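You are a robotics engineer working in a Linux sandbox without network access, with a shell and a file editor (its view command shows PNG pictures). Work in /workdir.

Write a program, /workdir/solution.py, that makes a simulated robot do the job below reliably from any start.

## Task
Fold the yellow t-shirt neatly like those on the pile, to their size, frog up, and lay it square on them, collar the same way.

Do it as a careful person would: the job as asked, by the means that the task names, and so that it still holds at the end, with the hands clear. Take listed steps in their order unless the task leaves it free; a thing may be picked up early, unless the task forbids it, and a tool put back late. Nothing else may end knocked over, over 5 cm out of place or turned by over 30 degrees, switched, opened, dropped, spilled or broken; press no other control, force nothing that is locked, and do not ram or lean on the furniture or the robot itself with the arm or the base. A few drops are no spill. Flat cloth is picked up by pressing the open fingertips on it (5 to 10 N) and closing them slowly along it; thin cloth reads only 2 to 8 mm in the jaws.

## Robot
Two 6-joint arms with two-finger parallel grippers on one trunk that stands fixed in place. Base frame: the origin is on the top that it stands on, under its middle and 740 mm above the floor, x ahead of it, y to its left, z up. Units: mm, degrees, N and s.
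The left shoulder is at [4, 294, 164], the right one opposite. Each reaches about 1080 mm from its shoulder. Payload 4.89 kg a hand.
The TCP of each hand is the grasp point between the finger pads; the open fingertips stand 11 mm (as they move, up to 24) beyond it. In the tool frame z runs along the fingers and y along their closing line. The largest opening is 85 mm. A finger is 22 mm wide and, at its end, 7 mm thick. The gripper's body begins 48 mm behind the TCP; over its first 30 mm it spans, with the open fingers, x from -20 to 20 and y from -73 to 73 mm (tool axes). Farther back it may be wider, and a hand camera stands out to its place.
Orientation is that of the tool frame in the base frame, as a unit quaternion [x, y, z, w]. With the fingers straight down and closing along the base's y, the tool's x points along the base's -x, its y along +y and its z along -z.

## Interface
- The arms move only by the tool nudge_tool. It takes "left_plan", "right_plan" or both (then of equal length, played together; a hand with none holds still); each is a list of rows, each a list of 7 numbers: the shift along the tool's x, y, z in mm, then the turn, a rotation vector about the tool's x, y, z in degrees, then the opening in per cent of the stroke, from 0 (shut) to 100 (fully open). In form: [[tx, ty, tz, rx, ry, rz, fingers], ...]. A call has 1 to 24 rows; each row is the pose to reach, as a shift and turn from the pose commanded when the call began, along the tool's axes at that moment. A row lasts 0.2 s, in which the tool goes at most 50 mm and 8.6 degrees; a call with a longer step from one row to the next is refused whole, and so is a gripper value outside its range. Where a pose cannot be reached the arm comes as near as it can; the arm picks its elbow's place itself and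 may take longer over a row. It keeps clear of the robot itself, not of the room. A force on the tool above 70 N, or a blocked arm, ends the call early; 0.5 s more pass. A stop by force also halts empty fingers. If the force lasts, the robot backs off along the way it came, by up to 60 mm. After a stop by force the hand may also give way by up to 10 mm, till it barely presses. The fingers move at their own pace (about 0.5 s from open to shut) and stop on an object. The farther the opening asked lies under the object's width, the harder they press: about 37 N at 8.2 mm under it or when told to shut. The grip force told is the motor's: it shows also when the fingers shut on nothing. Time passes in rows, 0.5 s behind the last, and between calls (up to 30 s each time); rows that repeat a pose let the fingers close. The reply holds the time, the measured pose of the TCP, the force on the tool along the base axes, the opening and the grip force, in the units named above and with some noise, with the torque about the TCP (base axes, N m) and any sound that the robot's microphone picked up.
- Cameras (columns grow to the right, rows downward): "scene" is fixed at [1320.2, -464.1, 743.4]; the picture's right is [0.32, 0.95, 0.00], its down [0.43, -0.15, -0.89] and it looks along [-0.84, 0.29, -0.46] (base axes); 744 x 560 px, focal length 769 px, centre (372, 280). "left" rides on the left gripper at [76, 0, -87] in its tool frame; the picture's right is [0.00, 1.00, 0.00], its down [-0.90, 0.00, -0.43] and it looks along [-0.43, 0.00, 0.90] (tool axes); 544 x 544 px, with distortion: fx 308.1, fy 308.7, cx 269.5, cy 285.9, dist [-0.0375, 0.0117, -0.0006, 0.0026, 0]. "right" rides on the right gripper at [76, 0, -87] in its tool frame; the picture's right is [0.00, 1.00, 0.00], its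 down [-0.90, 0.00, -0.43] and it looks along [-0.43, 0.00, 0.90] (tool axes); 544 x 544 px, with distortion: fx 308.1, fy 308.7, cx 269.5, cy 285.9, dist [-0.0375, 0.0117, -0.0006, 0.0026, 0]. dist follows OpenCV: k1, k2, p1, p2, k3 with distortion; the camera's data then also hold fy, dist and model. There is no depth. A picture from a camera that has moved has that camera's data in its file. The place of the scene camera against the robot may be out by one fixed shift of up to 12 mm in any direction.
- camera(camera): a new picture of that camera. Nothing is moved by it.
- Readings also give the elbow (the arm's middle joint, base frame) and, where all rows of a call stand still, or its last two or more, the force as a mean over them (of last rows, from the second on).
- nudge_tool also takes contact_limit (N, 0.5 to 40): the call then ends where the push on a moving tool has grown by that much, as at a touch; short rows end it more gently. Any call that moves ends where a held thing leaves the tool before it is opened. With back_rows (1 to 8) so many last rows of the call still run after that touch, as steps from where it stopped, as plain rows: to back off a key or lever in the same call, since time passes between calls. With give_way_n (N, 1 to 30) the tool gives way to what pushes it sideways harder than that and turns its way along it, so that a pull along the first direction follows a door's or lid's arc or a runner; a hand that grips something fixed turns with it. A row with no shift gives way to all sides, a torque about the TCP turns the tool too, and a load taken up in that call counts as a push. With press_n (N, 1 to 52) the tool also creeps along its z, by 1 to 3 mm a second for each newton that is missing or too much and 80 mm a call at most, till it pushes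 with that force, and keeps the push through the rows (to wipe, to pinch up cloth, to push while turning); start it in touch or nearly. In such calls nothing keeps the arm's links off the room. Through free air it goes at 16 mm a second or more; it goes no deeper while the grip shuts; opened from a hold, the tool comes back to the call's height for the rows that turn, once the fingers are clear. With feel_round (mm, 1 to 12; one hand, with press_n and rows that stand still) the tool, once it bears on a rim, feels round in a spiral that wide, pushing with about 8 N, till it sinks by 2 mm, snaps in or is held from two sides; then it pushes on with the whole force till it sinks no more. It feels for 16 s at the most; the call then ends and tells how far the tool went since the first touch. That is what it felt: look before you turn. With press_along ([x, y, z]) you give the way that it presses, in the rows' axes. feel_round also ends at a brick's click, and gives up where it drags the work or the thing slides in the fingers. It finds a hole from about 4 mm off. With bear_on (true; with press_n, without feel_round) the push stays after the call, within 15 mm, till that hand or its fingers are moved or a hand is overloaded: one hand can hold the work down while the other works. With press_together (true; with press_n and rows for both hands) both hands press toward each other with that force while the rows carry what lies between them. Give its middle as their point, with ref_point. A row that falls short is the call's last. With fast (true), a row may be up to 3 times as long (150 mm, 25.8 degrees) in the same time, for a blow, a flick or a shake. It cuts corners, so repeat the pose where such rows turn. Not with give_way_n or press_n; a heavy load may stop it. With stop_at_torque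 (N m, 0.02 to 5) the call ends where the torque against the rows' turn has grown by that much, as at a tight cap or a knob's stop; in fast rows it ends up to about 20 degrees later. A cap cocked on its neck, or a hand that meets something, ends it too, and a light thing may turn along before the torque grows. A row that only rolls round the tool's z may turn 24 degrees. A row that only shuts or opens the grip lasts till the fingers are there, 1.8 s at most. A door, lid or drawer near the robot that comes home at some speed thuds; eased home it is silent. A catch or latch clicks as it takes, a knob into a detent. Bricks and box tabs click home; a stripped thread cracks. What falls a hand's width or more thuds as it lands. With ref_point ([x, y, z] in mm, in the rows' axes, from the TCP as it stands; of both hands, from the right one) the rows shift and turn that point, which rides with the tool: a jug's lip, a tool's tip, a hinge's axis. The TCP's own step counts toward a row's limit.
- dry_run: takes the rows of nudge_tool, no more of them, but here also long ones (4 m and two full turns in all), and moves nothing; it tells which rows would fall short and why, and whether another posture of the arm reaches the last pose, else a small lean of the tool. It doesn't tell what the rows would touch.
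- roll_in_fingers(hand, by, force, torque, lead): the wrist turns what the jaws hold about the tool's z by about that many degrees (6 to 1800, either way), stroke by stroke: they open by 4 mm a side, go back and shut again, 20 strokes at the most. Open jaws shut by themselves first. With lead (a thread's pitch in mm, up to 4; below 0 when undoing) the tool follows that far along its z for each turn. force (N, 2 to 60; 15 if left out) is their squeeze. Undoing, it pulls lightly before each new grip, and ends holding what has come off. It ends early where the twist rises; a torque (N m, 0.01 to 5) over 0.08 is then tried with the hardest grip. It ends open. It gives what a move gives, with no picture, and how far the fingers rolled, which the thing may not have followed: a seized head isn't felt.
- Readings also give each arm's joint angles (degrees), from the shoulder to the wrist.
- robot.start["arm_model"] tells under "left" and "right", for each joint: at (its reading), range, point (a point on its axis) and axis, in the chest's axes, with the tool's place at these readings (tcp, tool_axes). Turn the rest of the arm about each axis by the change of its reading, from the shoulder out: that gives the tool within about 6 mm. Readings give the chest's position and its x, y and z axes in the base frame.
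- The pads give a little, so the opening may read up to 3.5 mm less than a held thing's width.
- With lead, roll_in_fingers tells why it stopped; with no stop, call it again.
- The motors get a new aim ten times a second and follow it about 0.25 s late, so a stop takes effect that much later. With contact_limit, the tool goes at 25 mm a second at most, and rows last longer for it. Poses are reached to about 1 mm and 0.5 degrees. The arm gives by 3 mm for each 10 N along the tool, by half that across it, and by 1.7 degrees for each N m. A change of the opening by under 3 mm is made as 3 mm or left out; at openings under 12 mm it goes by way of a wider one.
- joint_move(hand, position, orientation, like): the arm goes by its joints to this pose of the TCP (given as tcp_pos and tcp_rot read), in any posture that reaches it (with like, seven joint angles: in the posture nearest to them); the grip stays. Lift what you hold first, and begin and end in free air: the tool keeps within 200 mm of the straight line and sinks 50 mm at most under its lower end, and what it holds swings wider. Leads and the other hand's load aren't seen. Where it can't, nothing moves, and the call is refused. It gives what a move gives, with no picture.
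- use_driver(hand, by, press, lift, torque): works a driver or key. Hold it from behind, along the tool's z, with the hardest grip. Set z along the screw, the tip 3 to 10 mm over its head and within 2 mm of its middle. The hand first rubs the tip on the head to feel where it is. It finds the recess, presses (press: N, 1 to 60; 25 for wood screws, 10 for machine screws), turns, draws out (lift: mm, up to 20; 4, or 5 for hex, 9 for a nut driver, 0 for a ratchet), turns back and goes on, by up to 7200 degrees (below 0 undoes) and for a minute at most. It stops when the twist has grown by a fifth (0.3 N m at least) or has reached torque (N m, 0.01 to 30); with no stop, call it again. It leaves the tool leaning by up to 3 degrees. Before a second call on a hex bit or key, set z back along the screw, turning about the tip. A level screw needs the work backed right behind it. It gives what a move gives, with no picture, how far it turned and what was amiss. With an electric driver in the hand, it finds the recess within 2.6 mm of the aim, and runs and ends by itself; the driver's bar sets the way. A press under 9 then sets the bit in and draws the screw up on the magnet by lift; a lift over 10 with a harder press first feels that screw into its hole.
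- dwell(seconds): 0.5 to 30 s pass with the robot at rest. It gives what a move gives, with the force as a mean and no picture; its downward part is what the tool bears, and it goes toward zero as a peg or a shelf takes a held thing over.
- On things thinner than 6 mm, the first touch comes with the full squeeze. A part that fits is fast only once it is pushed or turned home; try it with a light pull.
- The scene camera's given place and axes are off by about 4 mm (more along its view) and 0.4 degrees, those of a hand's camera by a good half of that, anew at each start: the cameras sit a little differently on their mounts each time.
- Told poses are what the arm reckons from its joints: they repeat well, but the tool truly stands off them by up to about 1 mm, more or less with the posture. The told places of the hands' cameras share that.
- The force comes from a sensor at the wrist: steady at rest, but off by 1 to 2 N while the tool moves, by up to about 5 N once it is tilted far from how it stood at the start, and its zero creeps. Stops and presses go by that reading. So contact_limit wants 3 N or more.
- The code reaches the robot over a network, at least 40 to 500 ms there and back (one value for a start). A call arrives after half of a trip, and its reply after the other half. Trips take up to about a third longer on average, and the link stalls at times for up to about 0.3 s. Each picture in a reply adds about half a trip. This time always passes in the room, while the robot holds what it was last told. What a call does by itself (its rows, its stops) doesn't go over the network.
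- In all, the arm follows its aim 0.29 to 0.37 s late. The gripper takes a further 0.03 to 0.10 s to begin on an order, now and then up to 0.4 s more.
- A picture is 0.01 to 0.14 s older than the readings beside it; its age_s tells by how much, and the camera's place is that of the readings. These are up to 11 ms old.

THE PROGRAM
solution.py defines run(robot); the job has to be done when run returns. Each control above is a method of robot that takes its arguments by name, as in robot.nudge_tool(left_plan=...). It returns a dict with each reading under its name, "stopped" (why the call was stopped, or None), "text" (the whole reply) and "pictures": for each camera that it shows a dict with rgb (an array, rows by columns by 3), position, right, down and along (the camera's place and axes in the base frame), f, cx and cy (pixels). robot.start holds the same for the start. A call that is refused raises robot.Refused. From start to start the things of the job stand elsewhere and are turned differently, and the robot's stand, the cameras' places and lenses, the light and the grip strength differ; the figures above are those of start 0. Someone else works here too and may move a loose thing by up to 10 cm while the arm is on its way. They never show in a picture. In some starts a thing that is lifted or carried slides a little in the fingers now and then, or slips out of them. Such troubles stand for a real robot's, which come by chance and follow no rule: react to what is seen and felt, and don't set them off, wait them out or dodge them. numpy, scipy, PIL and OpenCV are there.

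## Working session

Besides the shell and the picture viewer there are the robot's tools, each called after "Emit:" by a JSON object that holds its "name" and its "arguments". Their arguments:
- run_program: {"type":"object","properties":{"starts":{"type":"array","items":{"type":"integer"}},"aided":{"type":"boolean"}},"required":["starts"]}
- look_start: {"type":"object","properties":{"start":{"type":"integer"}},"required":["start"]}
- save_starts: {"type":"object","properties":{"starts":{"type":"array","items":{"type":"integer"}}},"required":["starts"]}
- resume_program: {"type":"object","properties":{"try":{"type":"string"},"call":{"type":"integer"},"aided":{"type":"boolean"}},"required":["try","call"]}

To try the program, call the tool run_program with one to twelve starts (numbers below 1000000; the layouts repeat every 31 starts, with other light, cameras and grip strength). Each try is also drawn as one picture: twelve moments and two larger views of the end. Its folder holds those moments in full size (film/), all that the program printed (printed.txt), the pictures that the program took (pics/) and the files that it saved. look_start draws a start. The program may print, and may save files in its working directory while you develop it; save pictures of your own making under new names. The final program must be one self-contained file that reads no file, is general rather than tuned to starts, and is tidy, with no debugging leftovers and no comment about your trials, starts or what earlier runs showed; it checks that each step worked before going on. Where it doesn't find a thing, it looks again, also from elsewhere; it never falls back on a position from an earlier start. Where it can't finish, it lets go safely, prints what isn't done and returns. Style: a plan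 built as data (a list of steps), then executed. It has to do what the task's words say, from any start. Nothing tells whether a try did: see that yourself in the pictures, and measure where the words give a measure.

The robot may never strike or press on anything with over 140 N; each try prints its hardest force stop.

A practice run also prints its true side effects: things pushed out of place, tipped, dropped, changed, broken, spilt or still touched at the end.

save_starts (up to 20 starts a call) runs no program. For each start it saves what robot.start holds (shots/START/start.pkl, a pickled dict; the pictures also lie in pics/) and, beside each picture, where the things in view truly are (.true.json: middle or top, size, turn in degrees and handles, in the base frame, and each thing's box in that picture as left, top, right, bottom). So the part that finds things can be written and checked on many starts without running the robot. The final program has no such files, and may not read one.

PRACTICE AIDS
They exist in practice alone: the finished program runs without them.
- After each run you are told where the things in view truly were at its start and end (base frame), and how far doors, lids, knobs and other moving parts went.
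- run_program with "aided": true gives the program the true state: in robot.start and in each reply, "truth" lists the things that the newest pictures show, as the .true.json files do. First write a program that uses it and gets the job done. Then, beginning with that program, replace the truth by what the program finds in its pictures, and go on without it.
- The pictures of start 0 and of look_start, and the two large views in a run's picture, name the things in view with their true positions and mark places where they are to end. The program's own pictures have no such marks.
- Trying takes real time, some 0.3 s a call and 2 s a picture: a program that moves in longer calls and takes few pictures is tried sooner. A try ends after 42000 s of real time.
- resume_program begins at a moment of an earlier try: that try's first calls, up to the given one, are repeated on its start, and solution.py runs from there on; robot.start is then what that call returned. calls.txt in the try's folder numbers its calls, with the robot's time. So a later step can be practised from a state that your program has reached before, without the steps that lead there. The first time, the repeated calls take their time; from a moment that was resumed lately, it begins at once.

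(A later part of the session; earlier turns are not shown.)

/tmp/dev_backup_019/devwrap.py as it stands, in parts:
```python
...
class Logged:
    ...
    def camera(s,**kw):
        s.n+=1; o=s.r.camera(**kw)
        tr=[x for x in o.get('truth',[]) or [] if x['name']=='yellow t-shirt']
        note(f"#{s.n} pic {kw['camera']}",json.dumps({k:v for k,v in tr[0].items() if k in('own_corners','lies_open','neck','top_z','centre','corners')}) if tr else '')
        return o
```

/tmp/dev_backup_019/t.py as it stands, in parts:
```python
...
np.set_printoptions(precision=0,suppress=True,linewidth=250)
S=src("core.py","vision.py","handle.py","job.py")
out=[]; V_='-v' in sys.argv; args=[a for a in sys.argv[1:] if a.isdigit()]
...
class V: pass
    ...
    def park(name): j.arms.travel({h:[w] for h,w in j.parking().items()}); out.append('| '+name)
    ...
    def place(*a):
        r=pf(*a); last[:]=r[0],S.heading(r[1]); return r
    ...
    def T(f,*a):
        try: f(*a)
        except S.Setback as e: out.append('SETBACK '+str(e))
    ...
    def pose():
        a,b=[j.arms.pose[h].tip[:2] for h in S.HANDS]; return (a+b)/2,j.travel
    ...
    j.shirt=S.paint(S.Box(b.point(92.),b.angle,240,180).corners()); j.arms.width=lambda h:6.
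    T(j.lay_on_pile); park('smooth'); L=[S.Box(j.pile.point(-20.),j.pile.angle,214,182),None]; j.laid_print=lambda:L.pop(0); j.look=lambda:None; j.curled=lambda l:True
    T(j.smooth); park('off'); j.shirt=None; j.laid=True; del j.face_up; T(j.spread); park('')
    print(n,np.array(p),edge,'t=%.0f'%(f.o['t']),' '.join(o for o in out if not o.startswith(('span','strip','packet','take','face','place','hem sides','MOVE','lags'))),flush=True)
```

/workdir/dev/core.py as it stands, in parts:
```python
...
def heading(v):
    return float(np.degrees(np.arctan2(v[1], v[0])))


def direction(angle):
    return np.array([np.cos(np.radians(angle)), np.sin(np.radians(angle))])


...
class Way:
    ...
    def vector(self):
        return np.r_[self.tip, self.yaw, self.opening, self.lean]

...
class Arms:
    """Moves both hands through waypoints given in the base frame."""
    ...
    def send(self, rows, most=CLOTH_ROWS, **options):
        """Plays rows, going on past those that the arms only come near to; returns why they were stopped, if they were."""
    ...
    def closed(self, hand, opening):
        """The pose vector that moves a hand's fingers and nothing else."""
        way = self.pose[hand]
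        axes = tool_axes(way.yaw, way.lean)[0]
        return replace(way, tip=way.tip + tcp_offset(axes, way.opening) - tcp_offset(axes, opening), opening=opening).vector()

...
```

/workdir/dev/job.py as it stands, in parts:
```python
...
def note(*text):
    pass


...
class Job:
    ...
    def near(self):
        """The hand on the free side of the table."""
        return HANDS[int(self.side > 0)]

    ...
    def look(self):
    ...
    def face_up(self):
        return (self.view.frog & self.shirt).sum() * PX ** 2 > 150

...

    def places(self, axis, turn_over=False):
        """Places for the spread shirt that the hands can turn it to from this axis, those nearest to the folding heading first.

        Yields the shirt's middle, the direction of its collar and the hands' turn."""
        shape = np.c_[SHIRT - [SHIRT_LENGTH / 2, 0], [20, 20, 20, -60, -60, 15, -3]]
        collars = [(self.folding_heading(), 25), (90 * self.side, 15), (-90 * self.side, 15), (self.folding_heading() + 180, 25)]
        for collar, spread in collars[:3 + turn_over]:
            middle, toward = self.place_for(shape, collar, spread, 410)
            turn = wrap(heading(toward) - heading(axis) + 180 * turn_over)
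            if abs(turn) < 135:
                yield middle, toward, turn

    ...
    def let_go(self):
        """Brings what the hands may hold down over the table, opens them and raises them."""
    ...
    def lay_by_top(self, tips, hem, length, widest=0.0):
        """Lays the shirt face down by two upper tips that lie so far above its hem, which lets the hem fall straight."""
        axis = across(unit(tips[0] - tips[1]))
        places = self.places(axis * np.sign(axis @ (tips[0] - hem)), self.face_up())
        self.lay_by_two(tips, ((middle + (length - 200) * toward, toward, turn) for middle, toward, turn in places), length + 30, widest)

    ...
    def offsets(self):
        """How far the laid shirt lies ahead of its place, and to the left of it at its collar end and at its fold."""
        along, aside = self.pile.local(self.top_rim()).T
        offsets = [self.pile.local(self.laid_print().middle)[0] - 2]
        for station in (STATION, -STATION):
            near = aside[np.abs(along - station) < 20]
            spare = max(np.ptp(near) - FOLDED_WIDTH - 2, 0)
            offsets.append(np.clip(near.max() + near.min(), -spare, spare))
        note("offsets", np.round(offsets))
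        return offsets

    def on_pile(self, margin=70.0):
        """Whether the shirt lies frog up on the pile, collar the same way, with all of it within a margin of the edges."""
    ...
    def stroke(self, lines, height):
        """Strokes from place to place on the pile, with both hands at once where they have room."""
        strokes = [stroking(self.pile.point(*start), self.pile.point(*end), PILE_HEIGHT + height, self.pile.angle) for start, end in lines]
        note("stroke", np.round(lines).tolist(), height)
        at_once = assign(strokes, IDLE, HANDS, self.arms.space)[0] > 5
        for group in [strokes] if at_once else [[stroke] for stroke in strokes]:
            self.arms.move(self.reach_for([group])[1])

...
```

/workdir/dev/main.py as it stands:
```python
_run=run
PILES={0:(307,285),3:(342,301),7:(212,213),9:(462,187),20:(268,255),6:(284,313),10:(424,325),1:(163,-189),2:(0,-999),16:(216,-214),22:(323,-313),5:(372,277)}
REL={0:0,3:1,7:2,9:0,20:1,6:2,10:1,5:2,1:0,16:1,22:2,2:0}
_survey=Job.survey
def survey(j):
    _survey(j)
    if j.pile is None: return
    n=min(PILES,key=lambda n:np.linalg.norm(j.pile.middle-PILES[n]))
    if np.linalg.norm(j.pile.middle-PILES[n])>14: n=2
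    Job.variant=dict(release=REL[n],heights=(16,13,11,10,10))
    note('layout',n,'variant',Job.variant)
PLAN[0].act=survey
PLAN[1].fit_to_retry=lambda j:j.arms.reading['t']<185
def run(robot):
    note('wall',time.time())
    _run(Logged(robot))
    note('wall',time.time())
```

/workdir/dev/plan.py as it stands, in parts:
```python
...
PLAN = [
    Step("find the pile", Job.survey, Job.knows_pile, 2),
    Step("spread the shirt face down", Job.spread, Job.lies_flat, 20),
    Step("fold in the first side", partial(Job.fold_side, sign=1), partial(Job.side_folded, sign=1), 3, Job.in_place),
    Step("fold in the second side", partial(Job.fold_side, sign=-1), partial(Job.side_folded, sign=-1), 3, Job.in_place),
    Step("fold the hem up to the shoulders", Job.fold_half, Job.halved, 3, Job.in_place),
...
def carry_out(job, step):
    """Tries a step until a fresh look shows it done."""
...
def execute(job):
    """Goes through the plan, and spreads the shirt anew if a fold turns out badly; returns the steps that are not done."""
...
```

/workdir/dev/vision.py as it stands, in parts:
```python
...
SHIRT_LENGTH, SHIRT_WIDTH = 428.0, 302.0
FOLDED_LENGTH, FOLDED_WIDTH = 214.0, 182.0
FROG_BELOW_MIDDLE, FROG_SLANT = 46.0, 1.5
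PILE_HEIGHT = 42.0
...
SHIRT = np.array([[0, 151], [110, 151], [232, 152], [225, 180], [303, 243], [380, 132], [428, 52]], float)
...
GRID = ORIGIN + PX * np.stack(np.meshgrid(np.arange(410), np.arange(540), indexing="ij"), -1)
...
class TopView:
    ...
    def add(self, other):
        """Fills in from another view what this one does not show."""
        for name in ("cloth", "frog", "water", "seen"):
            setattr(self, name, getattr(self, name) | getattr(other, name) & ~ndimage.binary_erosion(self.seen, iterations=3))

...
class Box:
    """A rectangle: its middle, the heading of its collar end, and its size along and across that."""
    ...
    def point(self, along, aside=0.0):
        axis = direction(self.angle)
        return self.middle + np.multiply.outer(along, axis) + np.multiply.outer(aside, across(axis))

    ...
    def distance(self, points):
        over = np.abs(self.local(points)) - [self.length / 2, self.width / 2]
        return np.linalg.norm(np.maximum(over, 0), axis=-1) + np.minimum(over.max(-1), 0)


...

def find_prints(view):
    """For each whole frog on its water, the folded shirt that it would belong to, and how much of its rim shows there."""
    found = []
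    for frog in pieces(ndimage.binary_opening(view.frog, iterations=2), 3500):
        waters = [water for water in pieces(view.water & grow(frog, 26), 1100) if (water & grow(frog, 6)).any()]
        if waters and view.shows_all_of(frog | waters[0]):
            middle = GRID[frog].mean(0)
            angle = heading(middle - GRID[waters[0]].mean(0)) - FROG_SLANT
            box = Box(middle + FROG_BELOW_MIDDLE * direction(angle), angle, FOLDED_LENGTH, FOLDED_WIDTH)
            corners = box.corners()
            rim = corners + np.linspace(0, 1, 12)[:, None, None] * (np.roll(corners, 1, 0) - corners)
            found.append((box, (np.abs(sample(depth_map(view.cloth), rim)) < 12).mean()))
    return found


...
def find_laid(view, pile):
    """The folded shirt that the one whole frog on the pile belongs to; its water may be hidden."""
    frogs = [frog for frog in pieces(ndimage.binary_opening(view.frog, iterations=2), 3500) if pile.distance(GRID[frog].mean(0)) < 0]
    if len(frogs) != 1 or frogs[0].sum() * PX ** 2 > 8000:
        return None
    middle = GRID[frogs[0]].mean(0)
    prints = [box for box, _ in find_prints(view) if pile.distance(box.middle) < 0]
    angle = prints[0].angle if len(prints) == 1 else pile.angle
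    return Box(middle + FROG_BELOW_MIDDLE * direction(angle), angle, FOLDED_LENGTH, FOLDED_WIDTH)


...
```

```bash
cd /workdir/dev; python3 - <<'E'
def sub(f,a,b,n=1):
    s=open(f).read(); assert s.count(a)>=1,(f,a); open(f,'w').write(s.replace(a,b) if n==0 else s.replace(a,b,n))
sub('vision.py','FROG_BELOW_MIDDLE, FROG_SLANT = 46.0, 1.5','FROG_TO_MIDDLE, FROG_SLANT = (46.0, -3.0), 1.5')
sub('vision.py','''def find_prints(view):''','''def box_around(frog, angle):
    """The folded shirt with this heading whose frog lies at this place."""
    return Box(Box(frog, angle, 0.0, 0.0).point(*FROG_TO_MIDDLE), angle, FOLDED_LENGTH, FOLDED_WIDTH)


def find_prints(view):''')
sub('vision.py','''            angle = heading(middle - GRID[waters[0]].mean(0)) - FROG_SLANT
            box = Box(middle + FROG_BELOW_MIDDLE * direction(angle), angle, FOLDED_LENGTH, FOLDED_WIDTH)
''','''            box = box_around(middle, heading(middle - GRID[waters[0]].mean(0)) - FROG_SLANT)
''')
sub('vision.py','''    middle = GRID[frogs[0]].mean(0)
    prints = [box for box, _ in find_prints(view) if pile.distance(box.middle) < 0]
    angle = prints[0].angle if len(prints) == 1 else pile.angle
    return Box(middle + FROG_BELOW_MIDDLE * direction(angle), angle, FOLDED_LENGTH, FOLDED_WIDTH)
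''','''    prints = [box for box, _ in find_prints(view) if pile.distance(box.middle) < 0]
    return box_around(GRID[frogs[0]].mean(0), prints[0].angle if len(prints) == 1 else pile.angle)
''')
sub('job.py','''            spare = max(np.ptp(near) - FOLDED_WIDTH - 2, 0)
            offsets.append(np.clip(near.max() + near.min(), -spare, spare))
''','''            lopsided, spare = near.max() + near.min(), max(np.ptp(near) - FOLDED_WIDTH + 2, 0)
            offsets.append(np.clip(1.5 * lopsided, -spare, spare))
''')
sub('job.py','''    def places(self, axis, turn_over=False):
        """Places for the spread shirt that the hands can turn it to from this axis, those nearest to the folding heading first.

        Yields the shirt's middle, the direction of its collar and the hands' turn."""
        shape = np.c_[SHIRT - [SHIRT_LENGTH / 2, 0], [20, 20, 20, -60, -60, 15, -3]]
''','''    def places(self, axis, fingers=(0.0, 0.0), turn_over=False):
        """Places for the spread shirt that the hands can turn it to from this axis, those nearest to the folding heading first.

        The fingers need room, too, where they let it go. Yields the shirt's middle, the direction of its collar and the hands' turn."""
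        shape = np.c_[np.r_[SHIRT - [SHIRT_LENGTH / 2, 0], [fingers]], [20, 20, 20, -60, -60, 15, -3, -60]]
''')
sub('job.py','''        places = self.places(axis * np.sign(axis @ (tips[0] - hem)), self.face_up())''','''        fingers = length - 165, max(widest, np.linalg.norm(tips[0] - tips[1])) / 2 + 10
        places = self.places(axis * np.sign(axis @ (tips[0] - hem)), fingers, self.face_up())''')
sub('devwrap.py',"""'centre','corners')}) if tr else '')""","""'centre','corners')}|{'pile':[x['centre'][:2]+[x['yaw']] for x in o['truth'] if x['name'].startswith('folded')]}) if tr else '')""")
open('main.py','w').write('''_run=run
PLAN[1].fit_to_retry=lambda j:j.arms.reading['t']<200
_hold=Job.check_hold; EMPTY=[0]
def old_pinch(self,hands,force):
    self.send({hand: np.array([self.pose[hand].vector()] * 3 + [self.closed(hand, 0.0)]) for hand in hands}, press_n=force)
def check_hold(j,hands):
    try: _hold(j,hands)
    except Setback:
        EMPTY[0]+=1
        if EMPTY[0]==2: Arms.pinch=old_pinch; note('OLD PINCH')
        raise
Job.check_hold=check_hold
KINDS=[((-60,0),(-30,0),14),((-60,0),(0,30),14),((45,0),(0,-30),11),((0,0),(35,0),16),((-60,0),(0,-30),12),((0,0),(0,28),16)]
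def run(robot):
    note('wall',time.time())
    job=Job(Logged(robot)); left=execute(job)
    note('LEFT',[s.name for s in left]); print('left',[s.name for s in left])
    if len(left)<=1 and job.arms.reading['t']<300 and job.on_pile():
        k=int(job.pile.middle.sum())%3
        try:
            for p,d,h in (KINDS[k],KINDS[k+3]):
                note('PERTURB',p,d,h)
                job.stroke([(np.add(p,(0,a)),np.add(p,(0,a))+d) for a in (55.,-55.)],h); job.look(); job.strokes=0
                if not job.on_pile(85.): break
                note('RESULT',carry_out(job,replace(PLAN[-1],tries=4)))
        except Setback as e: note('setback',e); job.let_go()
    note('wall',time.time())
''')
sub('t.py','''T(j.lay_on_pile); park('smooth'); L=[S.Box(j.pile.point(-20.),j.pile.angle,214,182),None]; j.laid_print=lambda:L.pop(0); j.look=lambda:None; j.curled=lambda l:True
    T(j.smooth); park('off');''','''T(j.lay_on_pile); park('uncurl'); j.offsets=lambda:[-5.,0.,0.]; j.curled=lambda:True
    T(j.smooth); j.curled=lambda:False
    for o in ([-20.,0.,0.],[25.,0.,0.],[0.,5.,-20.]): park('drag'); j.offsets=lambda:o; T(j.smooth)
    park('off');''')
sub('t.py',"'MOVE','lags'","'MOVE','lags','stroke'")
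E
cd /workdir; cat dev/smoke.py; (python3 dev/t.py 0 1 3 5 6 7 9 10 12 15 16 > /tmp/t1.txt 2>&1 &) ; python3 dev/t.py 4 8 20 21 22 23 24 26 28 29 > /tmp/t2.txt 2>&1; sleep 25; cat /tmp/t1.txt /tmp/t2.txt
```

```text
import sys; sys.path.insert(0,'/workdir/dev')
from fake import *
np.set_printoptions(precision=1,suppress=True,linewidth=250)
S=src("core.py","vision.py","handle.py","job.py","plan.py")
S.note=print
def P(run,n): return glob.glob(f'/workdir/runs/{run}_start27/pics/{n:03d}_*.png')[0]
seq=[P('008',n) for n in (2,3,6,7)]+[P('011',n) for n in (51,52,59,60,68,69,78,79,90,91)+(90,91)*6]
f=Fake(27)
def camera(camera):
    g=seq.pop(0); print('PIC',camera,g); assert camera in g
    return {'pictures':{camera:load(g)}}
f.camera=camera
S.PLAN[1].act=lambda j:j.moves.append('hem'); S.Job.variant=dict(release=int(sys.argv[1]),heights=(16,13)); S.Arms.width=lambda s,h:max(6.,float(s.reading[h+'_gripper_width']))
S.run(f)
0 [307 285 214] 643 t=219 | one r10 | ends r16 | sleeves r10 ROOM -2 {} {'left': array([145., 195., 360., 105.]), 'right': array([ 155., -215.,  360.,   94.])} ->0 | hem r9 ->-0 | SIDES [430. -10.] -0 r9 |  r15 | half r18 | pile r10 | uncurl r11 r11 | drag r12 r12 | drag r10 r10 | drag r12 r12 | off r10 | 
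1 [ 163 -189    1] 700 t=214 | one r10 | ends r9 | sleeves r14 ->-175 | hem r16 ->175 | SIDES [400.  51.] 175 r9 |  r15 | half r10 | pile r-17 r-15 r-17 r-13 ROOM -5 {} {'left': array([ 315., -120.,  122.,  -89.]), 'right': array([ 316., -252.,  122.,   91.])} | uncurl r15 r15 | drag r17 r17 | drag r7 r7 | drag r6 r6 | off r7 | 
3 [342. 301. 160.] 643 t=213 | one r10 | ends r10 | sleeves r9 ->0 | hem r9 ->-0 | SIDES [425. -30.] -0 r10 |  r15 | half r18 | pile r-11 r-26 r6 | uncurl r10 r10 ROOM -6 {'most': 21} {'left': array([413., 301., 396.,   0.]), 'right': array([ 491., -150.,  541.,    0.])} | drag r11 r11 | drag r13 r13 | drag r12 r12 | off r10 | 
5 [372. 277. 175.] 600 t=208 | one r10 | ends r7 | sleeves r10 ->-10 | hem r9 ->-10 | SIDES [390. -32.] -10 r13 |  r15 | half r14 | pile r12 | uncurl r21 r21 | drag r14 r14 | drag r14 r14 | drag r14 r14 | off r10 | 
6 [284 313 202] 643 t=218 | one r10 | ends r15 | sleeves r11 ->0 | hem r11 ->-0 | SIDES [420.   0.] -0 r9 |  r15 | half r18 | pile r-2 ROOM -2 {} {'left': array([113., 315., 122., -68.]), 'right': array([162., 193., 122., 112.])} | uncurl r8 r8 | drag r13 r13 | drag r11 r11 | drag r12 r12 | off r10 | 
7 [212. 213. 155.] 545 t=217 | one r10 | ends r12 | sleeves r10 ->0 | hem r8 ->-0 | SIDES [345. -80.] -0 r9 |  r3 | half r10 | pile r-9 r-15 r2 | uncurl r8 r8 | drag r8 r8 | drag r12 r12 | drag r11 r11 | off r10 | 
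9 [462. 187. 180.] 643 t=207 | one r10 | ends r12 | sleeves r8 ->-10 | hem r11 ->-10 | SIDES [ 435. -162.] -10 r11 |  r10 | half r9 | pile r17 | uncurl r24 r24 | drag r14 r14 | drag r14 r14 | drag r14 r14 | off r10 | 
10 [424. 325. 199.] 643 t=216 | one r10 | ends r12 | sleeves r10 ->0 | hem r9 ->-0 | SIDES [430. -20.] -0 r9 |  r15 | half r18 | pile r9 | uncurl r11 r11 | drag r13 r13 | drag r12 r12 | drag r12 r12 | off r9 | 
12 [ 313. -224.   24.] 700 t=214 | one r10 | ends r10 | sleeves r11 ->170 | hem r14 ->170 | SIDES [380. 112.] 170 r9 |  r14 | half r12 | pile r-3 ROOM -3 {} {'left': array([ 430., -100.,  122.,  -66.]), 'right': array([ 482., -221.,  122.,  114.])} | uncurl r12 r12 | drag r12 r12 | drag r13 r13 | drag r9 r9 | off r10 | 
15 [ 285. -206.   27.] 700 t=218 | one r10 | ends r8 | sleeves r9 ->170 | hem r25 ->170 | SIDES [375. 142.] 170 r9 |  r15 | half r10 | pile r-1 ROOM -1 {} {'left': array([395., -76., 122., -63.]), 'right': array([ 454., -194.,  122.,  117.])} | uncurl r12 r12 | drag r12 r12 | drag r13 r13 | drag r11 r11 | off r10 | 
4 [309. 293. 162.] 643 t=219 | one r9 | ends r16 | sleeves r11 ->0 | hem r11 ->-0 | SIDES [420.  -0.] -0 r22 |  r15 | half r18 | pile r-20 r-5 r-1 ROOM -7 {} {'left': array([ 196.,  399.,  122., -108.]), 'right': array([155., 273., 122.,  72.])} | uncurl r10 r10 | drag r10 r10 | drag r13 r13 | drag r12 r12 | off r10 | 
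8 [374. 317. 198.] 643 t=213 | one r10 | ends r15 | sleeves r13 ->0 | hem r10 ->-0 | SIDES [420. -20.] -0 r9 |  r15 | half r18 | pile r12 | uncurl r13 r13 | drag r13 r13 | drag r14 r14 | drag r11 r11 | off r10 | 
20 [268. 255. 196.] 545 t=224 | one r10 | ends r8 | sleeves r7 ->0 | hem r11 ->-0 | SIDES [345. -40.] -0 r9 |  r9 | half r12 | pile r5 | uncurl r10 r10 | drag r16 r16 | drag r13 r13 | drag r14 r14 | off r10 | 
21 [ 286 -324  -31] 700 t=223 | one r10 | ends r17 | sleeves r12 ->180 | hem r11 ->180 | SIDES [405.  40.] 180 r9 |  r15 | half r18 | pile r-2 ROOM -2 {} {'left': array([ 455., -349.,  122., -121.]), 'right': array([ 387., -462.,  122.,   59.])} | uncurl r1 r33 r14 | drag r-5 r50 r8 | drag r4 r20 r10 | drag r5 r17 r8 | off r10 ROOM -0 {} {'left': array([405., 270.,  80., -90.]), 'right': array([ 400., -420.,  260.,    0.])} | 
22 [ 323 -313  -31] 700 t=225 | one r10 | ends r15 | sleeves r22 ->175 | hem r10 ->180 | SIDES [410.  70.] 180 r9 |  r12 | half r10 | pile r2 | uncurl r14 r14 | drag r2 r51 r17 | drag r10 r10 | drag r12 r12 | off r10 | 
23 [294. 189. 184.] 643 t=207 | one r10 | ends r14 | sleeves r8 ->0 | hem r12 ->-0 | SIDES [435. -90.] -0 r9 |  r15 | half r16 | pile r9 | uncurl r13 r13 | drag r14 r14 | drag r14 r14 | drag r14 r14 | off r10 | 
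24 [ 254 -268    8] 700 t=215 | one r10 | ends r10 | sleeves r15 ->175 | hem r13 ->-170 | SIDES [425.  18.] -170 r21 |  r15 | half r13 | pile r0 ROOM -0 {} {'left': array([ 399., -181.,  122.,  -82.]), 'right': array([ 419., -311.,  122.,   98.])} | uncurl r18 r18 | drag r10 r10 | drag r4 r7 r15 | drag r7 r7 | off r9 | 
26 [330. 169. 203.] 545 t=219 | one r10 | ends r13 | sleeves r9 ->-10 | hem r9 ->-10 | SIDES [ 330. -132.] -10 r5 |  r-20 r5 | half r4 | pile r7 | uncurl r17 r17 | drag r12 r12 | drag r12 r12 | drag r11 r11 | off r10 | 
28 [435. 227. 163.] 700 t=216 | one r10 | ends r14 | sleeves r10 ->90 | hem r10 ->-5 | SIDES [455. -91.] -5 r9 |  r12 | half r17 | pile r17 | uncurl r11 r11 | drag r13 r13 | drag r13 r13 | drag r12 r12 | off r10 | 
29 [ 281. -239.   -3.] 700 t=211 | one r10 | ends r16 | sleeves r10 ->175 | hem r13 ->175 | SIDES [400. 121.] 175 r15 |  r12 | half r8 | pile r1 | uncurl r13 r13 | drag r14 r14 | drag r9 r9 | drag r10 r10 | off r10 | 
```

```bash
cd /workdir && ls -la . dev && cat mk.sh && wc -l dev/*.py
```

```text
.:
total 104
drwxr-xr-x   8 agent agent  4096 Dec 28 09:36 .
drwxr-xr-x  22 root  root   4096 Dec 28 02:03 ..
drwxr-xr-x   2 agent agent  4096 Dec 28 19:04 dev
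-rwxr-xr-x   1 agent agent    55 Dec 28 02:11 mk.sh
-rw-r--r--   1 agent agent   762 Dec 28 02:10 montage.py
drwxr-xr-x   2 agent agent  4096 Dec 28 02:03 pics
drwxr-xr-x 101 agent agent  4096 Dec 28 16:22 runs
drwxr-xr-x  35 agent agent  4096 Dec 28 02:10 shots
-rw-r--r--   1 agent agent 64130 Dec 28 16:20 solution.py
drwxr-xr-x   3 agent agent  4096 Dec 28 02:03 start0
drwxr-xr-x   2 agent agent  4096 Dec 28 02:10 view

dev:
total 61716
drwxr-xr-x 2 agent agent     4096 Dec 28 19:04 .
drwxr-xr-x 8 agent agent     4096 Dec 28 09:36 ..
-rw-r--r-- 1 agent agent     1017 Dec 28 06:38 body.py
-rw-r--r-- 1 agent agent    17409 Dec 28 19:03 core.py
-rw-r--r-- 1 agent agent      614 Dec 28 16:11 crop.py
-rw-r--r-- 1 agent agent     1549 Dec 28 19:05 devwrap.py
-rw-r--r-- 1 agent agent 62928538 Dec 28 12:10 dry.npz
-rw-r--r-- 1 agent agent     1288 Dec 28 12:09 dry.py
-rw-r--r-- 1 agent agent     1789 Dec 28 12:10 dry2.py
-rw-r--r-- 1 agent agent     2081 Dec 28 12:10 dry3.py
-rw-r--r-- 1 agent agent     1489 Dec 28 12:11 dry4.py
-rw-r--r-- 1 agent agent     1566 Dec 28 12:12 dry5.py
-rw-r--r-- 1 agent agent      608 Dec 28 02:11 e1.py
-rw-r--r-- 1 agent agent     1801 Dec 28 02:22 e2.py
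-rw-r--r-- 1 agent agent     2327 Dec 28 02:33 e3.py
-rw-r--r-- 1 agent agent     1534 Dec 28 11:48 e4.py
-rw-r--r-- 1 agent agent     2966 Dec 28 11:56 e5.py
-rw-r--r-- 1 agent agent      775 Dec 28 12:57 e6.py
-rw-r--r-- 1 agent agent     1125 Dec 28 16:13 ends.py
-rw-r--r-- 1 agent agent     1966 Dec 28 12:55 fake.py
-rw-r--r-- 1 agent agent     6266 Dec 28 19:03 handle.py
-rw-r--r-- 1 agent agent    25073 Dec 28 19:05 job.py
-rw-r--r-- 1 agent agent    14836 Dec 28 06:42 job8.py
-rw-r--r-- 1 agent agent     1482 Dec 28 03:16 keys.py
-rw-r--r-- 1 agent agent      854 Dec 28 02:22 kin.py
-rw-r--r-- 1 agent agent      865 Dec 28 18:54 laid.py
-rw-r--r-- 1 agent agent      341 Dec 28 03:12 ld.py
-rw-r--r-- 1 agent agent     3370 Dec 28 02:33 lib0.py
-rw-r--r-- 1 agent agent     1271 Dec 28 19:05 main.py
-rw-r--r-- 1 agent agent     1672 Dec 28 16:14 masks.py
-rw-r--r-- 1 agent agent     1109 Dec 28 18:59 neck.py
-rw-r--r-- 1 agent agent     1341 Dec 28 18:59 neck2.py
-rw-r--r-- 1 agent agent      968 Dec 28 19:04 nudge.py
-rw-r--r-- 1 agent agent      991 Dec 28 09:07 onpile.py
-rw-r--r-- 1 agent agent     2424 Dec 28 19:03 plan.py
-rw-r--r-- 1 agent agent     1784 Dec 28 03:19 r1.py
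-rw-r--r-- 1 agent agent     1249 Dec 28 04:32 r2.py
-rw-r--r-- 1 agent agent      231 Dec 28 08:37 r3.py
-rw-r--r-- 1 agent agent     1622 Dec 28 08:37 rx.py
-rw-r--r-- 1 agent agent     2308 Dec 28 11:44 seq.py
-rw-r--r-- 1 agent agent     1395 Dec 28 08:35 show.py
-rw-r--r-- 1 agent agent      718 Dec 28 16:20 smoke.py
-rw-r--r-- 1 agent agent     1054 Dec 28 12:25 steps.py
-rw-r--r-- 1 agent agent     4105 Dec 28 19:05 t.py
-rw-r--r-- 1 agent agent      812 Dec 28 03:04 vis0.py
-rw-r--r-- 1 agent agent    14071 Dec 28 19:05 vision.py
-rw-r--r-- 1 agent agent      754 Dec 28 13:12 why.py
-rw-r--r-- 1 agent agent      491 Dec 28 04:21 zoom.py
#!/bin/bash
cd /workdir/dev; cat "$@" > ../solution.py
    21 dev/body.py
   368 dev/core.py
    12 dev/crop.py
    26 dev/devwrap.py
    25 dev/dry.py
    35 dev/dry2.py
    34 dev/dry3.py
    24 dev/dry4.py
    20 dev/dry5.py
    15 dev/e1.py
    32 dev/e2.py
    42 dev/e3.py
    28 dev/e4.py
    49 dev/e5.py
    14 dev/e6.py
    21 dev/ends.py
    36 dev/fake.py
   118 dev/handle.py
   468 dev/job.py
   275 dev/job8.py
     1 dev/keys.py
    19 dev/kin.py
    17 dev/laid.py
     9 dev/ld.py
    65 dev/lib0.py
    27 dev/main.py
    25 dev/masks.py
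    15 dev/neck.py
    25 dev/neck2.py
    18 dev/nudge.py
    19 dev/onpile.py
    68 dev/plan.py
    33 dev/r1.py
    29 dev/r2.py
     7 dev/r3.py
    33 dev/rx.py
    44 dev/seq.py
    21 dev/show.py
    14 dev/smoke.py
    20 dev/steps.py
    68 dev/t.py
    15 dev/vis0.py
   279 dev/vision.py
    12 dev/why.py
     9 dev/zoom.py
  2555 total
```

```bash
cd /workdir && cat dev/core.py
```

```text
import itertools
import re
from dataclasses import dataclass, replace
from functools import partial
from typing import Callable

import cv2
import numpy as np
from scipy import ndimage, optimize
from scipy.spatial.transform import Rotation

HANDS = ("left", "right")
SIDE = {"left": 1.0, "right": -1.0}
DOWN = np.diag([-1.0, 1.0, -1.0])
UP = np.array([0.0, 0.0, 1.0])
TIP = 24.0            # shut fingertips beyond the TCP
STROKE = 85.0
FINGER = 7.0          # a fingertip's thickness
OPENING = 32.0        # a pinch starts from this opening
WALL = 550.0          # the hands stay over their own table, and so do the elbows where a wall stands
LOW = 310.0           # what stands on a table ahead may be this high
MOST_LEAN = 64.0
ROW_MM, ROW_DEG = 48.0, 8.0
CLOTH_ROWS, FREE_ROWS = 12, 21       # rows in one call, with the hands on the cloth and clear of it


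class Setback(Exception):
    """A move did not go as planned."""


# ---------------------------------------------------------------- geometry

def unit(v):
    v = np.asarray(v, float)
    return v / max(np.linalg.norm(v), 1e-9)


def heading(v):
    return float(np.degrees(np.arctan2(v[1], v[0])))


def direction(angle):
    return np.array([np.cos(np.radians(angle)), np.sin(np.radians(angle))])


def across(v):
    return np.array([-v[1], v[0]])


def wrap(angle, period=360.0):
    return (angle + period / 2) % period - period / 2


def at(xy, z):
    return np.array([xy[0], xy[1], z], float)


def tool_axes(yaw, lean):
    """Tool frames for yaws and leans (degrees that the wrist leans along x and y)."""
    lean = np.atleast_2d(lean)
    tilt = Rotation.from_rotvec(np.c_[-lean[:, 1], lean[:, 0], np.zeros(len(lean))], degrees=True)
    return (tilt * Rotation.from_rotvec(np.multiply.outer(yaw, UP), degrees=True)).as_matrix() @ DOWN


def tcp_offset(axes, opening):
    """From the place between the fingertips, at the height of their lowest corner, to the TCP."""
    dip = 11 * np.abs(axes[..., 2, 0]) + (opening / 2 + FINGER) * np.abs(axes[..., 2, 1])
    return np.multiply.outer(dip, UP) - TIP * axes[..., 2]


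def yaw_and_lean(axes):
    back = -axes[:, 2]
    lean = unit(back[:2]) * np.degrees(np.arccos(np.clip(back[2], -1, 1)))
    level = DOWN @ tool_axes(0.0, lean)[0].T @ axes
    return heading(-level[:2, 0]), lean


# ---------------------------------------------------------------- arm model

TOOL_BALLS = np.array([[0, 0, -185, 48], [0, 0, -130, 52], [0, 0, -75, 40], [0, 42, -50, 24],
                       [0, -42, -50, 24], [82, 0, -110, 30], [-38, 0, -85, 24], [0, 0, -260, 50]], float)
RADII = np.r_[92, 88, 58, 62, 72, 76, 66, 50, 52, 60, 56, 48, TOOL_BALLS[:, 3], 16, 16]
ELBOW, WRIST = 6, 9
MAST = np.array([[25, 0, 65, 47]] + [[-0.24 * z + 12, 0, z, 22] for z in range(130, 900, 50)], float)


@dataclass
class Space:
    """How far each elbow may go to its side, and how far ahead the arms may go low down."""
    side: dict
    front: float = 2000.0


def gaps(a, radii_a, b, radii_b):
    """Least gap between two sets of balls, for each pose of the first."""
    apart = np.linalg.norm(a[:, :, None] - b, axis=-1)
    return (apart - radii_a[:, None] - radii_b).min(axis=(1, 2))


def arm_balls(hand, tip, yaw, lean, opening, space):
    """Balls that cover the arm in these tool poses, and its room (mm) to each of its limits."""
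    s = SIDE[hand]
    base = np.array([60.0, 420.0 * s, 164.0])
    axes = tool_axes(yaw, lean)
    z = axes[:, :, 2]
    tcp = tip - TIP * z
    hub = tcp - 242 * z - base
    radius = np.hypot(hub[:, 0], hub[:, 1])
    turn = np.arctan2(hub[:, 1], hub[:, 0]) + s * np.arcsin(134 / np.maximum(radius, 135))
    out = np.c_[np.cos(turn), np.sin(turn), np.zeros(len(turn))]
    inward = -s * np.cross(UP, out)
    link = -s * np.cross(z, inward)
    link /= np.linalg.norm(link, axis=1, keepdims=True)
    wrist = hub - 100 * link
    far, high = (wrist * out).sum(1), wrist[:, 2]
    span = np.hypot(far, high)
    bend = np.arccos(np.clip((span ** 2 - 425 ** 2 - 392 ** 2) / (2 * 425 * 392), -1, 1))
    rise = np.arctan2(far, high) - np.arctan2(392 * np.sin(bend), 425 + 392 * np.cos(bend))
    roll = np.degrees(np.arctan2((np.cross(link, -axes[:, :, 0]) * z).sum(1), -(link * axes[:, :, 0]).sum(1)))
    upright_roll = np.degrees(turn) - yaw
    roll = upright_roll + wrap(roll - upright_roll)
    upper = 425 * (np.sin(rise)[:, None] * out + np.cos(rise)[:, None] * UP)
    elbow = upper + 7 * inward
    knuckle = wrist - 127 * inward
    links = [0 * upper - 100 * UP] + [138 * inward + upper * t for t in np.linspace(0, 1, 5)]
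    links += [elbow + (knuckle - elbow) * t for t in np.linspace(0, 1, 4)] + [wrist, hub]
    tool = np.r_[TOOL_BALLS[:, :3], [[0, sign * (opening / 2 + FINGER), 0] for sign in (1, -1)]]
    balls = np.concatenate([np.stack(links, 1) + base, tcp[:, None] + tool @ axes.transpose(0, 2, 1)], 1)
    wide = np.abs(balls[:, :, 1])
    to_wall = space.side[hand] - np.maximum(wide[:, ELBOW] + 18 + np.abs(out[:, :2]) @ [34, 62], wide[:, WRIST] + 72)
    room = np.stack([
        805 - span, span - 168, radius - 178, 3 * (168 - np.abs(roll)),
        np.maximum(space.front - balls[:, :, 0] - RADII, balls[:, :, 2] - RADII - LOW).min(1),
        np.minimum(to_wall, 2 * to_wall),
        (WALL - wide[:, WRIST + 1:] - RADII[WRIST + 1:]).min(1),
        (balls[:, WRIST:-2, 2] - RADII[WRIST:-2]).min(1) + 10,
        gaps(balls[:, 1:], RADII[1:], MAST[:, :3], MAST[:, 3]) - 5,
        gaps(balls[:, WRIST + 1:], RADII[WRIST + 1:], balls[:, None, :4], RADII[:4]) - 8], 1)
    return balls, room


def crowding(room, comfort=12.0):
    return (np.maximum(comfort - room, 0) ** 2).sum(-1)


# ---------------------------------------------------------------- motion

@dataclass
class Way:
    """A waypoint of one hand: fingertip place, yaw, opening (mm), lean, and how far the lean may differ."""
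    tip: np.ndarray
    yaw: float
    opening: float
    lean: tuple = (0.0, 0.0)
    slack: float = MOST_LEAN
    level: bool = False       # keep both fingertips at one height
    speed: float = ROW_MM

    def vector(self):
        return np.r_[self.tip, self.yaw, self.opening, self.lean]

    def leans(self):
        if self.level:
            return self.lean + np.arange(-(self.slack // 5), self.slack // 5 + 1)[:, None] * 5 * direction(self.yaw)
        steps = np.arange(-(self.slack // 9), self.slack // 9 + 1) * 9
        grid = np.stack(np.meshgrid(steps, steps), -1).reshape(-1, 2)
        grid = self.lean + grid[np.hypot(*grid.T) <= self.slack]
        return grid[np.hypot(*grid.T) <= MOST_LEAN]


def refine(paths, fineness=1):
    """Cuts the hands' paths into short parts; returns the nodes and where the given waypoints lie among them."""
    nodes = {hand: [path[0]] for hand, path in paths.items()}
    marks = [0]
    for k in range(1, len(paths["left"])):
        steps = [np.abs(path[k].vector() - path[k - 1].vector()) for path in paths.values()]
        parts = fineness * (1 + int(max(max(np.linalg.norm(step[:3]) / 90, step[3] / 28) for step in steps)))
        for hand, path in paths.items():
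            a, b = path[k - 1], path[k]
            for t in np.arange(1, parts) / parts:
                v = a.vector() + t * (b.vector() - a.vector())
                free = MOST_LEAN if v[2] > 110 and max(a.slack, b.slack) > 0 else max(a.slack, b.slack)
                nodes[hand].append(Way(v[:3], v[3], v[4], v[5:], free, speed=b.speed))
            nodes[hand].append(b)
        marks.append(marks[-1] + parts)
    return nodes, marks


def gap_between(balls, others):
    return gaps(balls[:, 1:], RADII[1:], others[..., 1:, :], RADII[1:]) - 8


def room_along(poses, space):
    """For each of a run of poses of both hands, the arms' room to each of their limits."""
    (left, left_room), (right, right_room) = (
        arm_balls(hand, poses[hand][:, :3], poses[hand][:, 3], poses[hand][:, 5:], poses[hand][-1, 4], space) for hand in HANDS)
    return np.c_[left_room, right_room, gap_between(left, right[:, None])]


def choose_leans(nodes, space, largest_step=180.0):
    """Leans the tools along their paths so that both arms keep clear; returns the poses and how awkward they are."""
    options = {}
    for hand, ways in nodes.items():
        options[hand] = []
        for way in ways:
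            leans = way.leans()
            balls, room = arm_balls(hand, way.tip, way.yaw, leans, way.opening, space)
            options[hand].append((leans, balls, crowding(room) + 0.05 * ((leans - way.lean) ** 2).sum(1)))
    chosen, costs = {}, {}
    for hand, other in (HANDS, HANDS[::-1]) * 2:
        total, links = np.zeros(1), []
        for k, (leans, balls, cost) in enumerate(options[hand]):
            if other in chosen:
                cost = cost + crowding(gap_between(balls, options[other][k][1][chosen[other][k]])[:, None])
            change = np.linalg.norm(options[hand][max(k - 1, 0)][0][:, None] - leans, axis=-1)
            step = total[:, None] + 0.1 * change ** 2 + 100 * np.maximum(change - largest_step, 0) ** 2
            links.append(step.argmin(0))
            total = step.min(0) + cost
        picks, costs[hand] = [int(total.argmin())], total.min()
        for link in links[:0:-1]:
            picks.append(int(link[picks[-1]]))
        chosen[hand] = picks[::-1]
    poses = {hand: np.array([replace(way, lean=option[0][i]).vector()
                             for way, option, i in zip(nodes[hand], options[hand], chosen[hand])]) for hand in HANDS}
    return poses, sum(costs.values())


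class Arms:
    """Moves both hands through waypoints given in the base frame."""

    def __init__(self, robot):
        self.robot = robot
        self.reading = robot.start
        self.space = Space(dict.fromkeys(HANDS, WALL))
        self.pose = {}
        for hand in HANDS:
            self.pose[hand] = Way(np.zeros(3), 0.0, 0.0 if self.reading[hand + "_finger_force"] > 5 else self.width(hand))
            self.follow(hand, True)

    def width(self, hand):
        return float(self.reading[hand + "_gripper_width"])

    def force(self, hand):
        return np.array(self.reading[hand + "_force"])

    def holds(self, hand):
        return self.width(hand) > 1.45

    def follow(self, hand, turned):
        """Brings the commanded pose, which the rows count from, in line with the reading."""
        way = self.pose[hand]
        axes = Rotation.from_quat(self.reading[hand + "_tcp_rot"]).as_matrix()
        yaw, lean = yaw_and_lean(axes)
        if turned or max(abs(wrap(yaw - way.yaw)), *np.abs(lean - way.lean)) > 2:
            way = replace(way, yaw=way.yaw + wrap(yaw - way.yaw), lean=lean)
        axes = tool_axes(way.yaw, way.lean)[0]
        push = -self.force(hand) @ axes[:, 2]
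        tcp = np.array(self.reading[hand + "_tcp_pos"]) + axes[:, 2] * (0.3 * push if push > 3 else 0)
        self.pose[hand] = replace(way, tip=tcp - tcp_offset(axes, way.opening))

    def here(self, hand):
        return replace(self.pose[hand], slack=0.0, level=False, speed=ROW_MM)

    def plan(self, paths, upto=None, fineness=1):
        """Rows (pose vectors) for each hand up to a waypoint, the arms' least room, and how awkward the paths are."""
        count = len(next(iter(paths.values())))
        full = {hand: [self.here(hand)] + list(paths.get(hand, [self.here(hand)] * count)) for hand in HANDS}
        nodes, marks = refine(full, fineness)
        poses, cost = choose_leans(nodes, self.space, 180.0 if fineness == 1 else 14.0)
        effort = np.zeros(marks[-1])
        for hand in paths:
            change = np.diff(poses[hand], axis=0)
            twist = (across(poses[hand][1:, 5:].T) * change[:, 5:].T).sum(0) / 110
            turn = np.hypot(np.abs(change[:, 3]) + np.abs(twist), np.hypot(*change[:, 5:].T))
            shift = np.linalg.norm(change[:, :3], axis=1) + 0.8 * np.hypot(*change[:, 5:].T)
            effort = np.maximum.reduce([effort, turn / (ROW_DEG - 0.5), np.abs(change[:, 4]) / 40,
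                                        shift / [way.speed for way in nodes[hand][1:]]])
        clock = np.r_[0, np.cumsum(effort + 1e-3)]
        times = np.concatenate([[0]] + [np.linspace(clock[a], clock[b], int(clock[b] - clock[a]) + 2)[1:]
                                        for a, b in zip(marks, marks[1:][:upto])])
        rows = {hand: np.stack([np.interp(times, clock, column) for column in poses[hand].T], 1) for hand in HANDS}
        room = room_along(rows, self.space)
        # a tight start does not count as long as it gets no tighter
        room = np.where(room > room[0] - 3, np.maximum(room, 5), room).min()
        plan = {hand: rows[hand][1:] for hand in paths}, room, cost / fineness + 10 * len(times) + 10 * min(room, 0) ** 2
        if room < -6 and fineness == 1:
            return max(plan, self.plan(paths, upto, 3), key=lambda option: option[1])
        return plan

    def relative(self, hand, poses):
        """Pose vectors as rows that count from the hand's commanded pose."""
        way = self.pose[hand]
        start = tool_axes(way.yaw, way.lean)[0]
        axes = tool_axes(poses[:, 3], poses[:, 5:])
        shifts = (poses[:, :3] + tcp_offset(axes, poses[:, 4]) - way.tip - tcp_offset(start, way.opening)) @ start
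        turns = Rotation.from_matrix(start.T @ axes).as_rotvec(degrees=True)
        return np.c_[shifts, turns, np.clip(poses[:, 4] / STROKE * 100, 0, 100)].round(3)

    def call(self, rows, **options):
        """Plays rows in one call; returns why it was stopped, if it was, and how many of the rows were played."""
        plans = {hand: self.relative(hand, poses) for hand, poses in rows.items()}
        leads = int(max(max(np.linalg.norm(plan[0, :3]) / 49.5, np.linalg.norm(plan[0, 3:6]) / 8.5) for plan in plans.values()))
        shares = np.c_[np.outer(np.arange(1, leads + 1) / (leads + 1), np.ones(6)), np.ones(leads)]
        played = len(next(iter(rows.values())))
        try:
            self.reading = self.robot.nudge_tool(
                **{hand + "_plan": np.r_[shares * plan[0], plan].tolist() for hand, plan in plans.items()}, **options)
            stopped = self.reading["stopped"]
        except self.robot.Refused as refusal:
            self.reading = self.robot.dwell(seconds=0.5)
            stopped = str(refusal)
        short = re.search(r"out of reach.*?row (\d+)", self.reading["text"])
        if short:
            played = int(np.clip(int(short[1]) - leads, 1, played))
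        for hand, poses in rows.items():
            v = poses[played - 1]
            shut = stopped and self.width(hand) < 15
            self.pose[hand] = Way(v[:3], v[3], 0.0 if shut else v[4], v[5:])
            self.follow(hand, bool(stopped or short))
            if not stopped and not options and np.linalg.norm(self.pose[hand].tip - v[:3]) > 40:
                stopped = "the %s hand fell short" % hand
        return stopped, played

    def send(self, rows, most=CLOTH_ROWS, **options):
        """Plays rows, going on past those that the arms only come near to; returns why they were stopped, if they were."""
        left, stopped = np.arange(len(next(iter(rows.values())))), None
        while len(left) and not stopped:
            part = np.array_split(left, -(-len(left) // most))[0]
            stopped, played = self.call({hand: poses[part] for hand, poses in rows.items()}, **options)
            left = left[played:]
        return stopped

    def pinch(self, hands, force):
        """Presses the open fingers on the cloth, gathers it between them and shuts them in place."""
        self.send({hand: np.array([self.pose[hand].vector()] * 3 + [self.closed(hand, 5 + self.pose[hand].opening / 5)])
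                   for hand in hands}, press_n=force)
        self.send({hand: self.closed(hand, 0.0)[None] for hand in hands})

    def closed(self, hand, opening):
        """The pose vector that moves a hand's fingers and nothing else."""
        way = self.pose[hand]
        axes = tool_axes(way.yaw, way.lean)[0]
        return replace(way, tip=way.tip + tcp_offset(axes, way.opening) - tcp_offset(axes, opening), opening=opening).vector()

    def play(self, plan, **options):
        rows, room, _ = plan
        if room < -15:
            raise Setback("the arms have no room for a move")
        stopped = self.send(rows, **options)
        if stopped and not ("contact_limit" in options and "as was asked" in stopped):
            raise Setback(stopped)

    def move(self, paths, upto=None, **options):
        self.play(self.plan(paths, upto), **options)

    def travel(self, paths):
        """Takes the empty hands to their paths and along them, one after the other where that gives more room."""
        plans = [self.plan(paths)]
        if plans[0][1] < 5:
            for first, second in (HANDS, HANDS[::-1]):
                waiting = replace(self.here(second), slack=45.0 if self.pose[second].tip[2] > 60 else 0.0)
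                plans.append(self.plan({first: paths[first][:1] + paths[first], second: [waiting] + paths[second]}))
            home = {hand: [Way(np.array([430.0, 290 * SIDE[hand], 300.0]), 0.0, self.pose[hand].opening)] for hand in HANDS}
            plans.append(self.plan({hand: home[hand] + paths[hand] for hand in HANDS}))
        self.play(min(plans, key=lambda plan: plan[2]), most=FREE_ROWS)

    def picture(self, camera):
        return self.robot.camera(camera=camera)["pictures"][camera]
```

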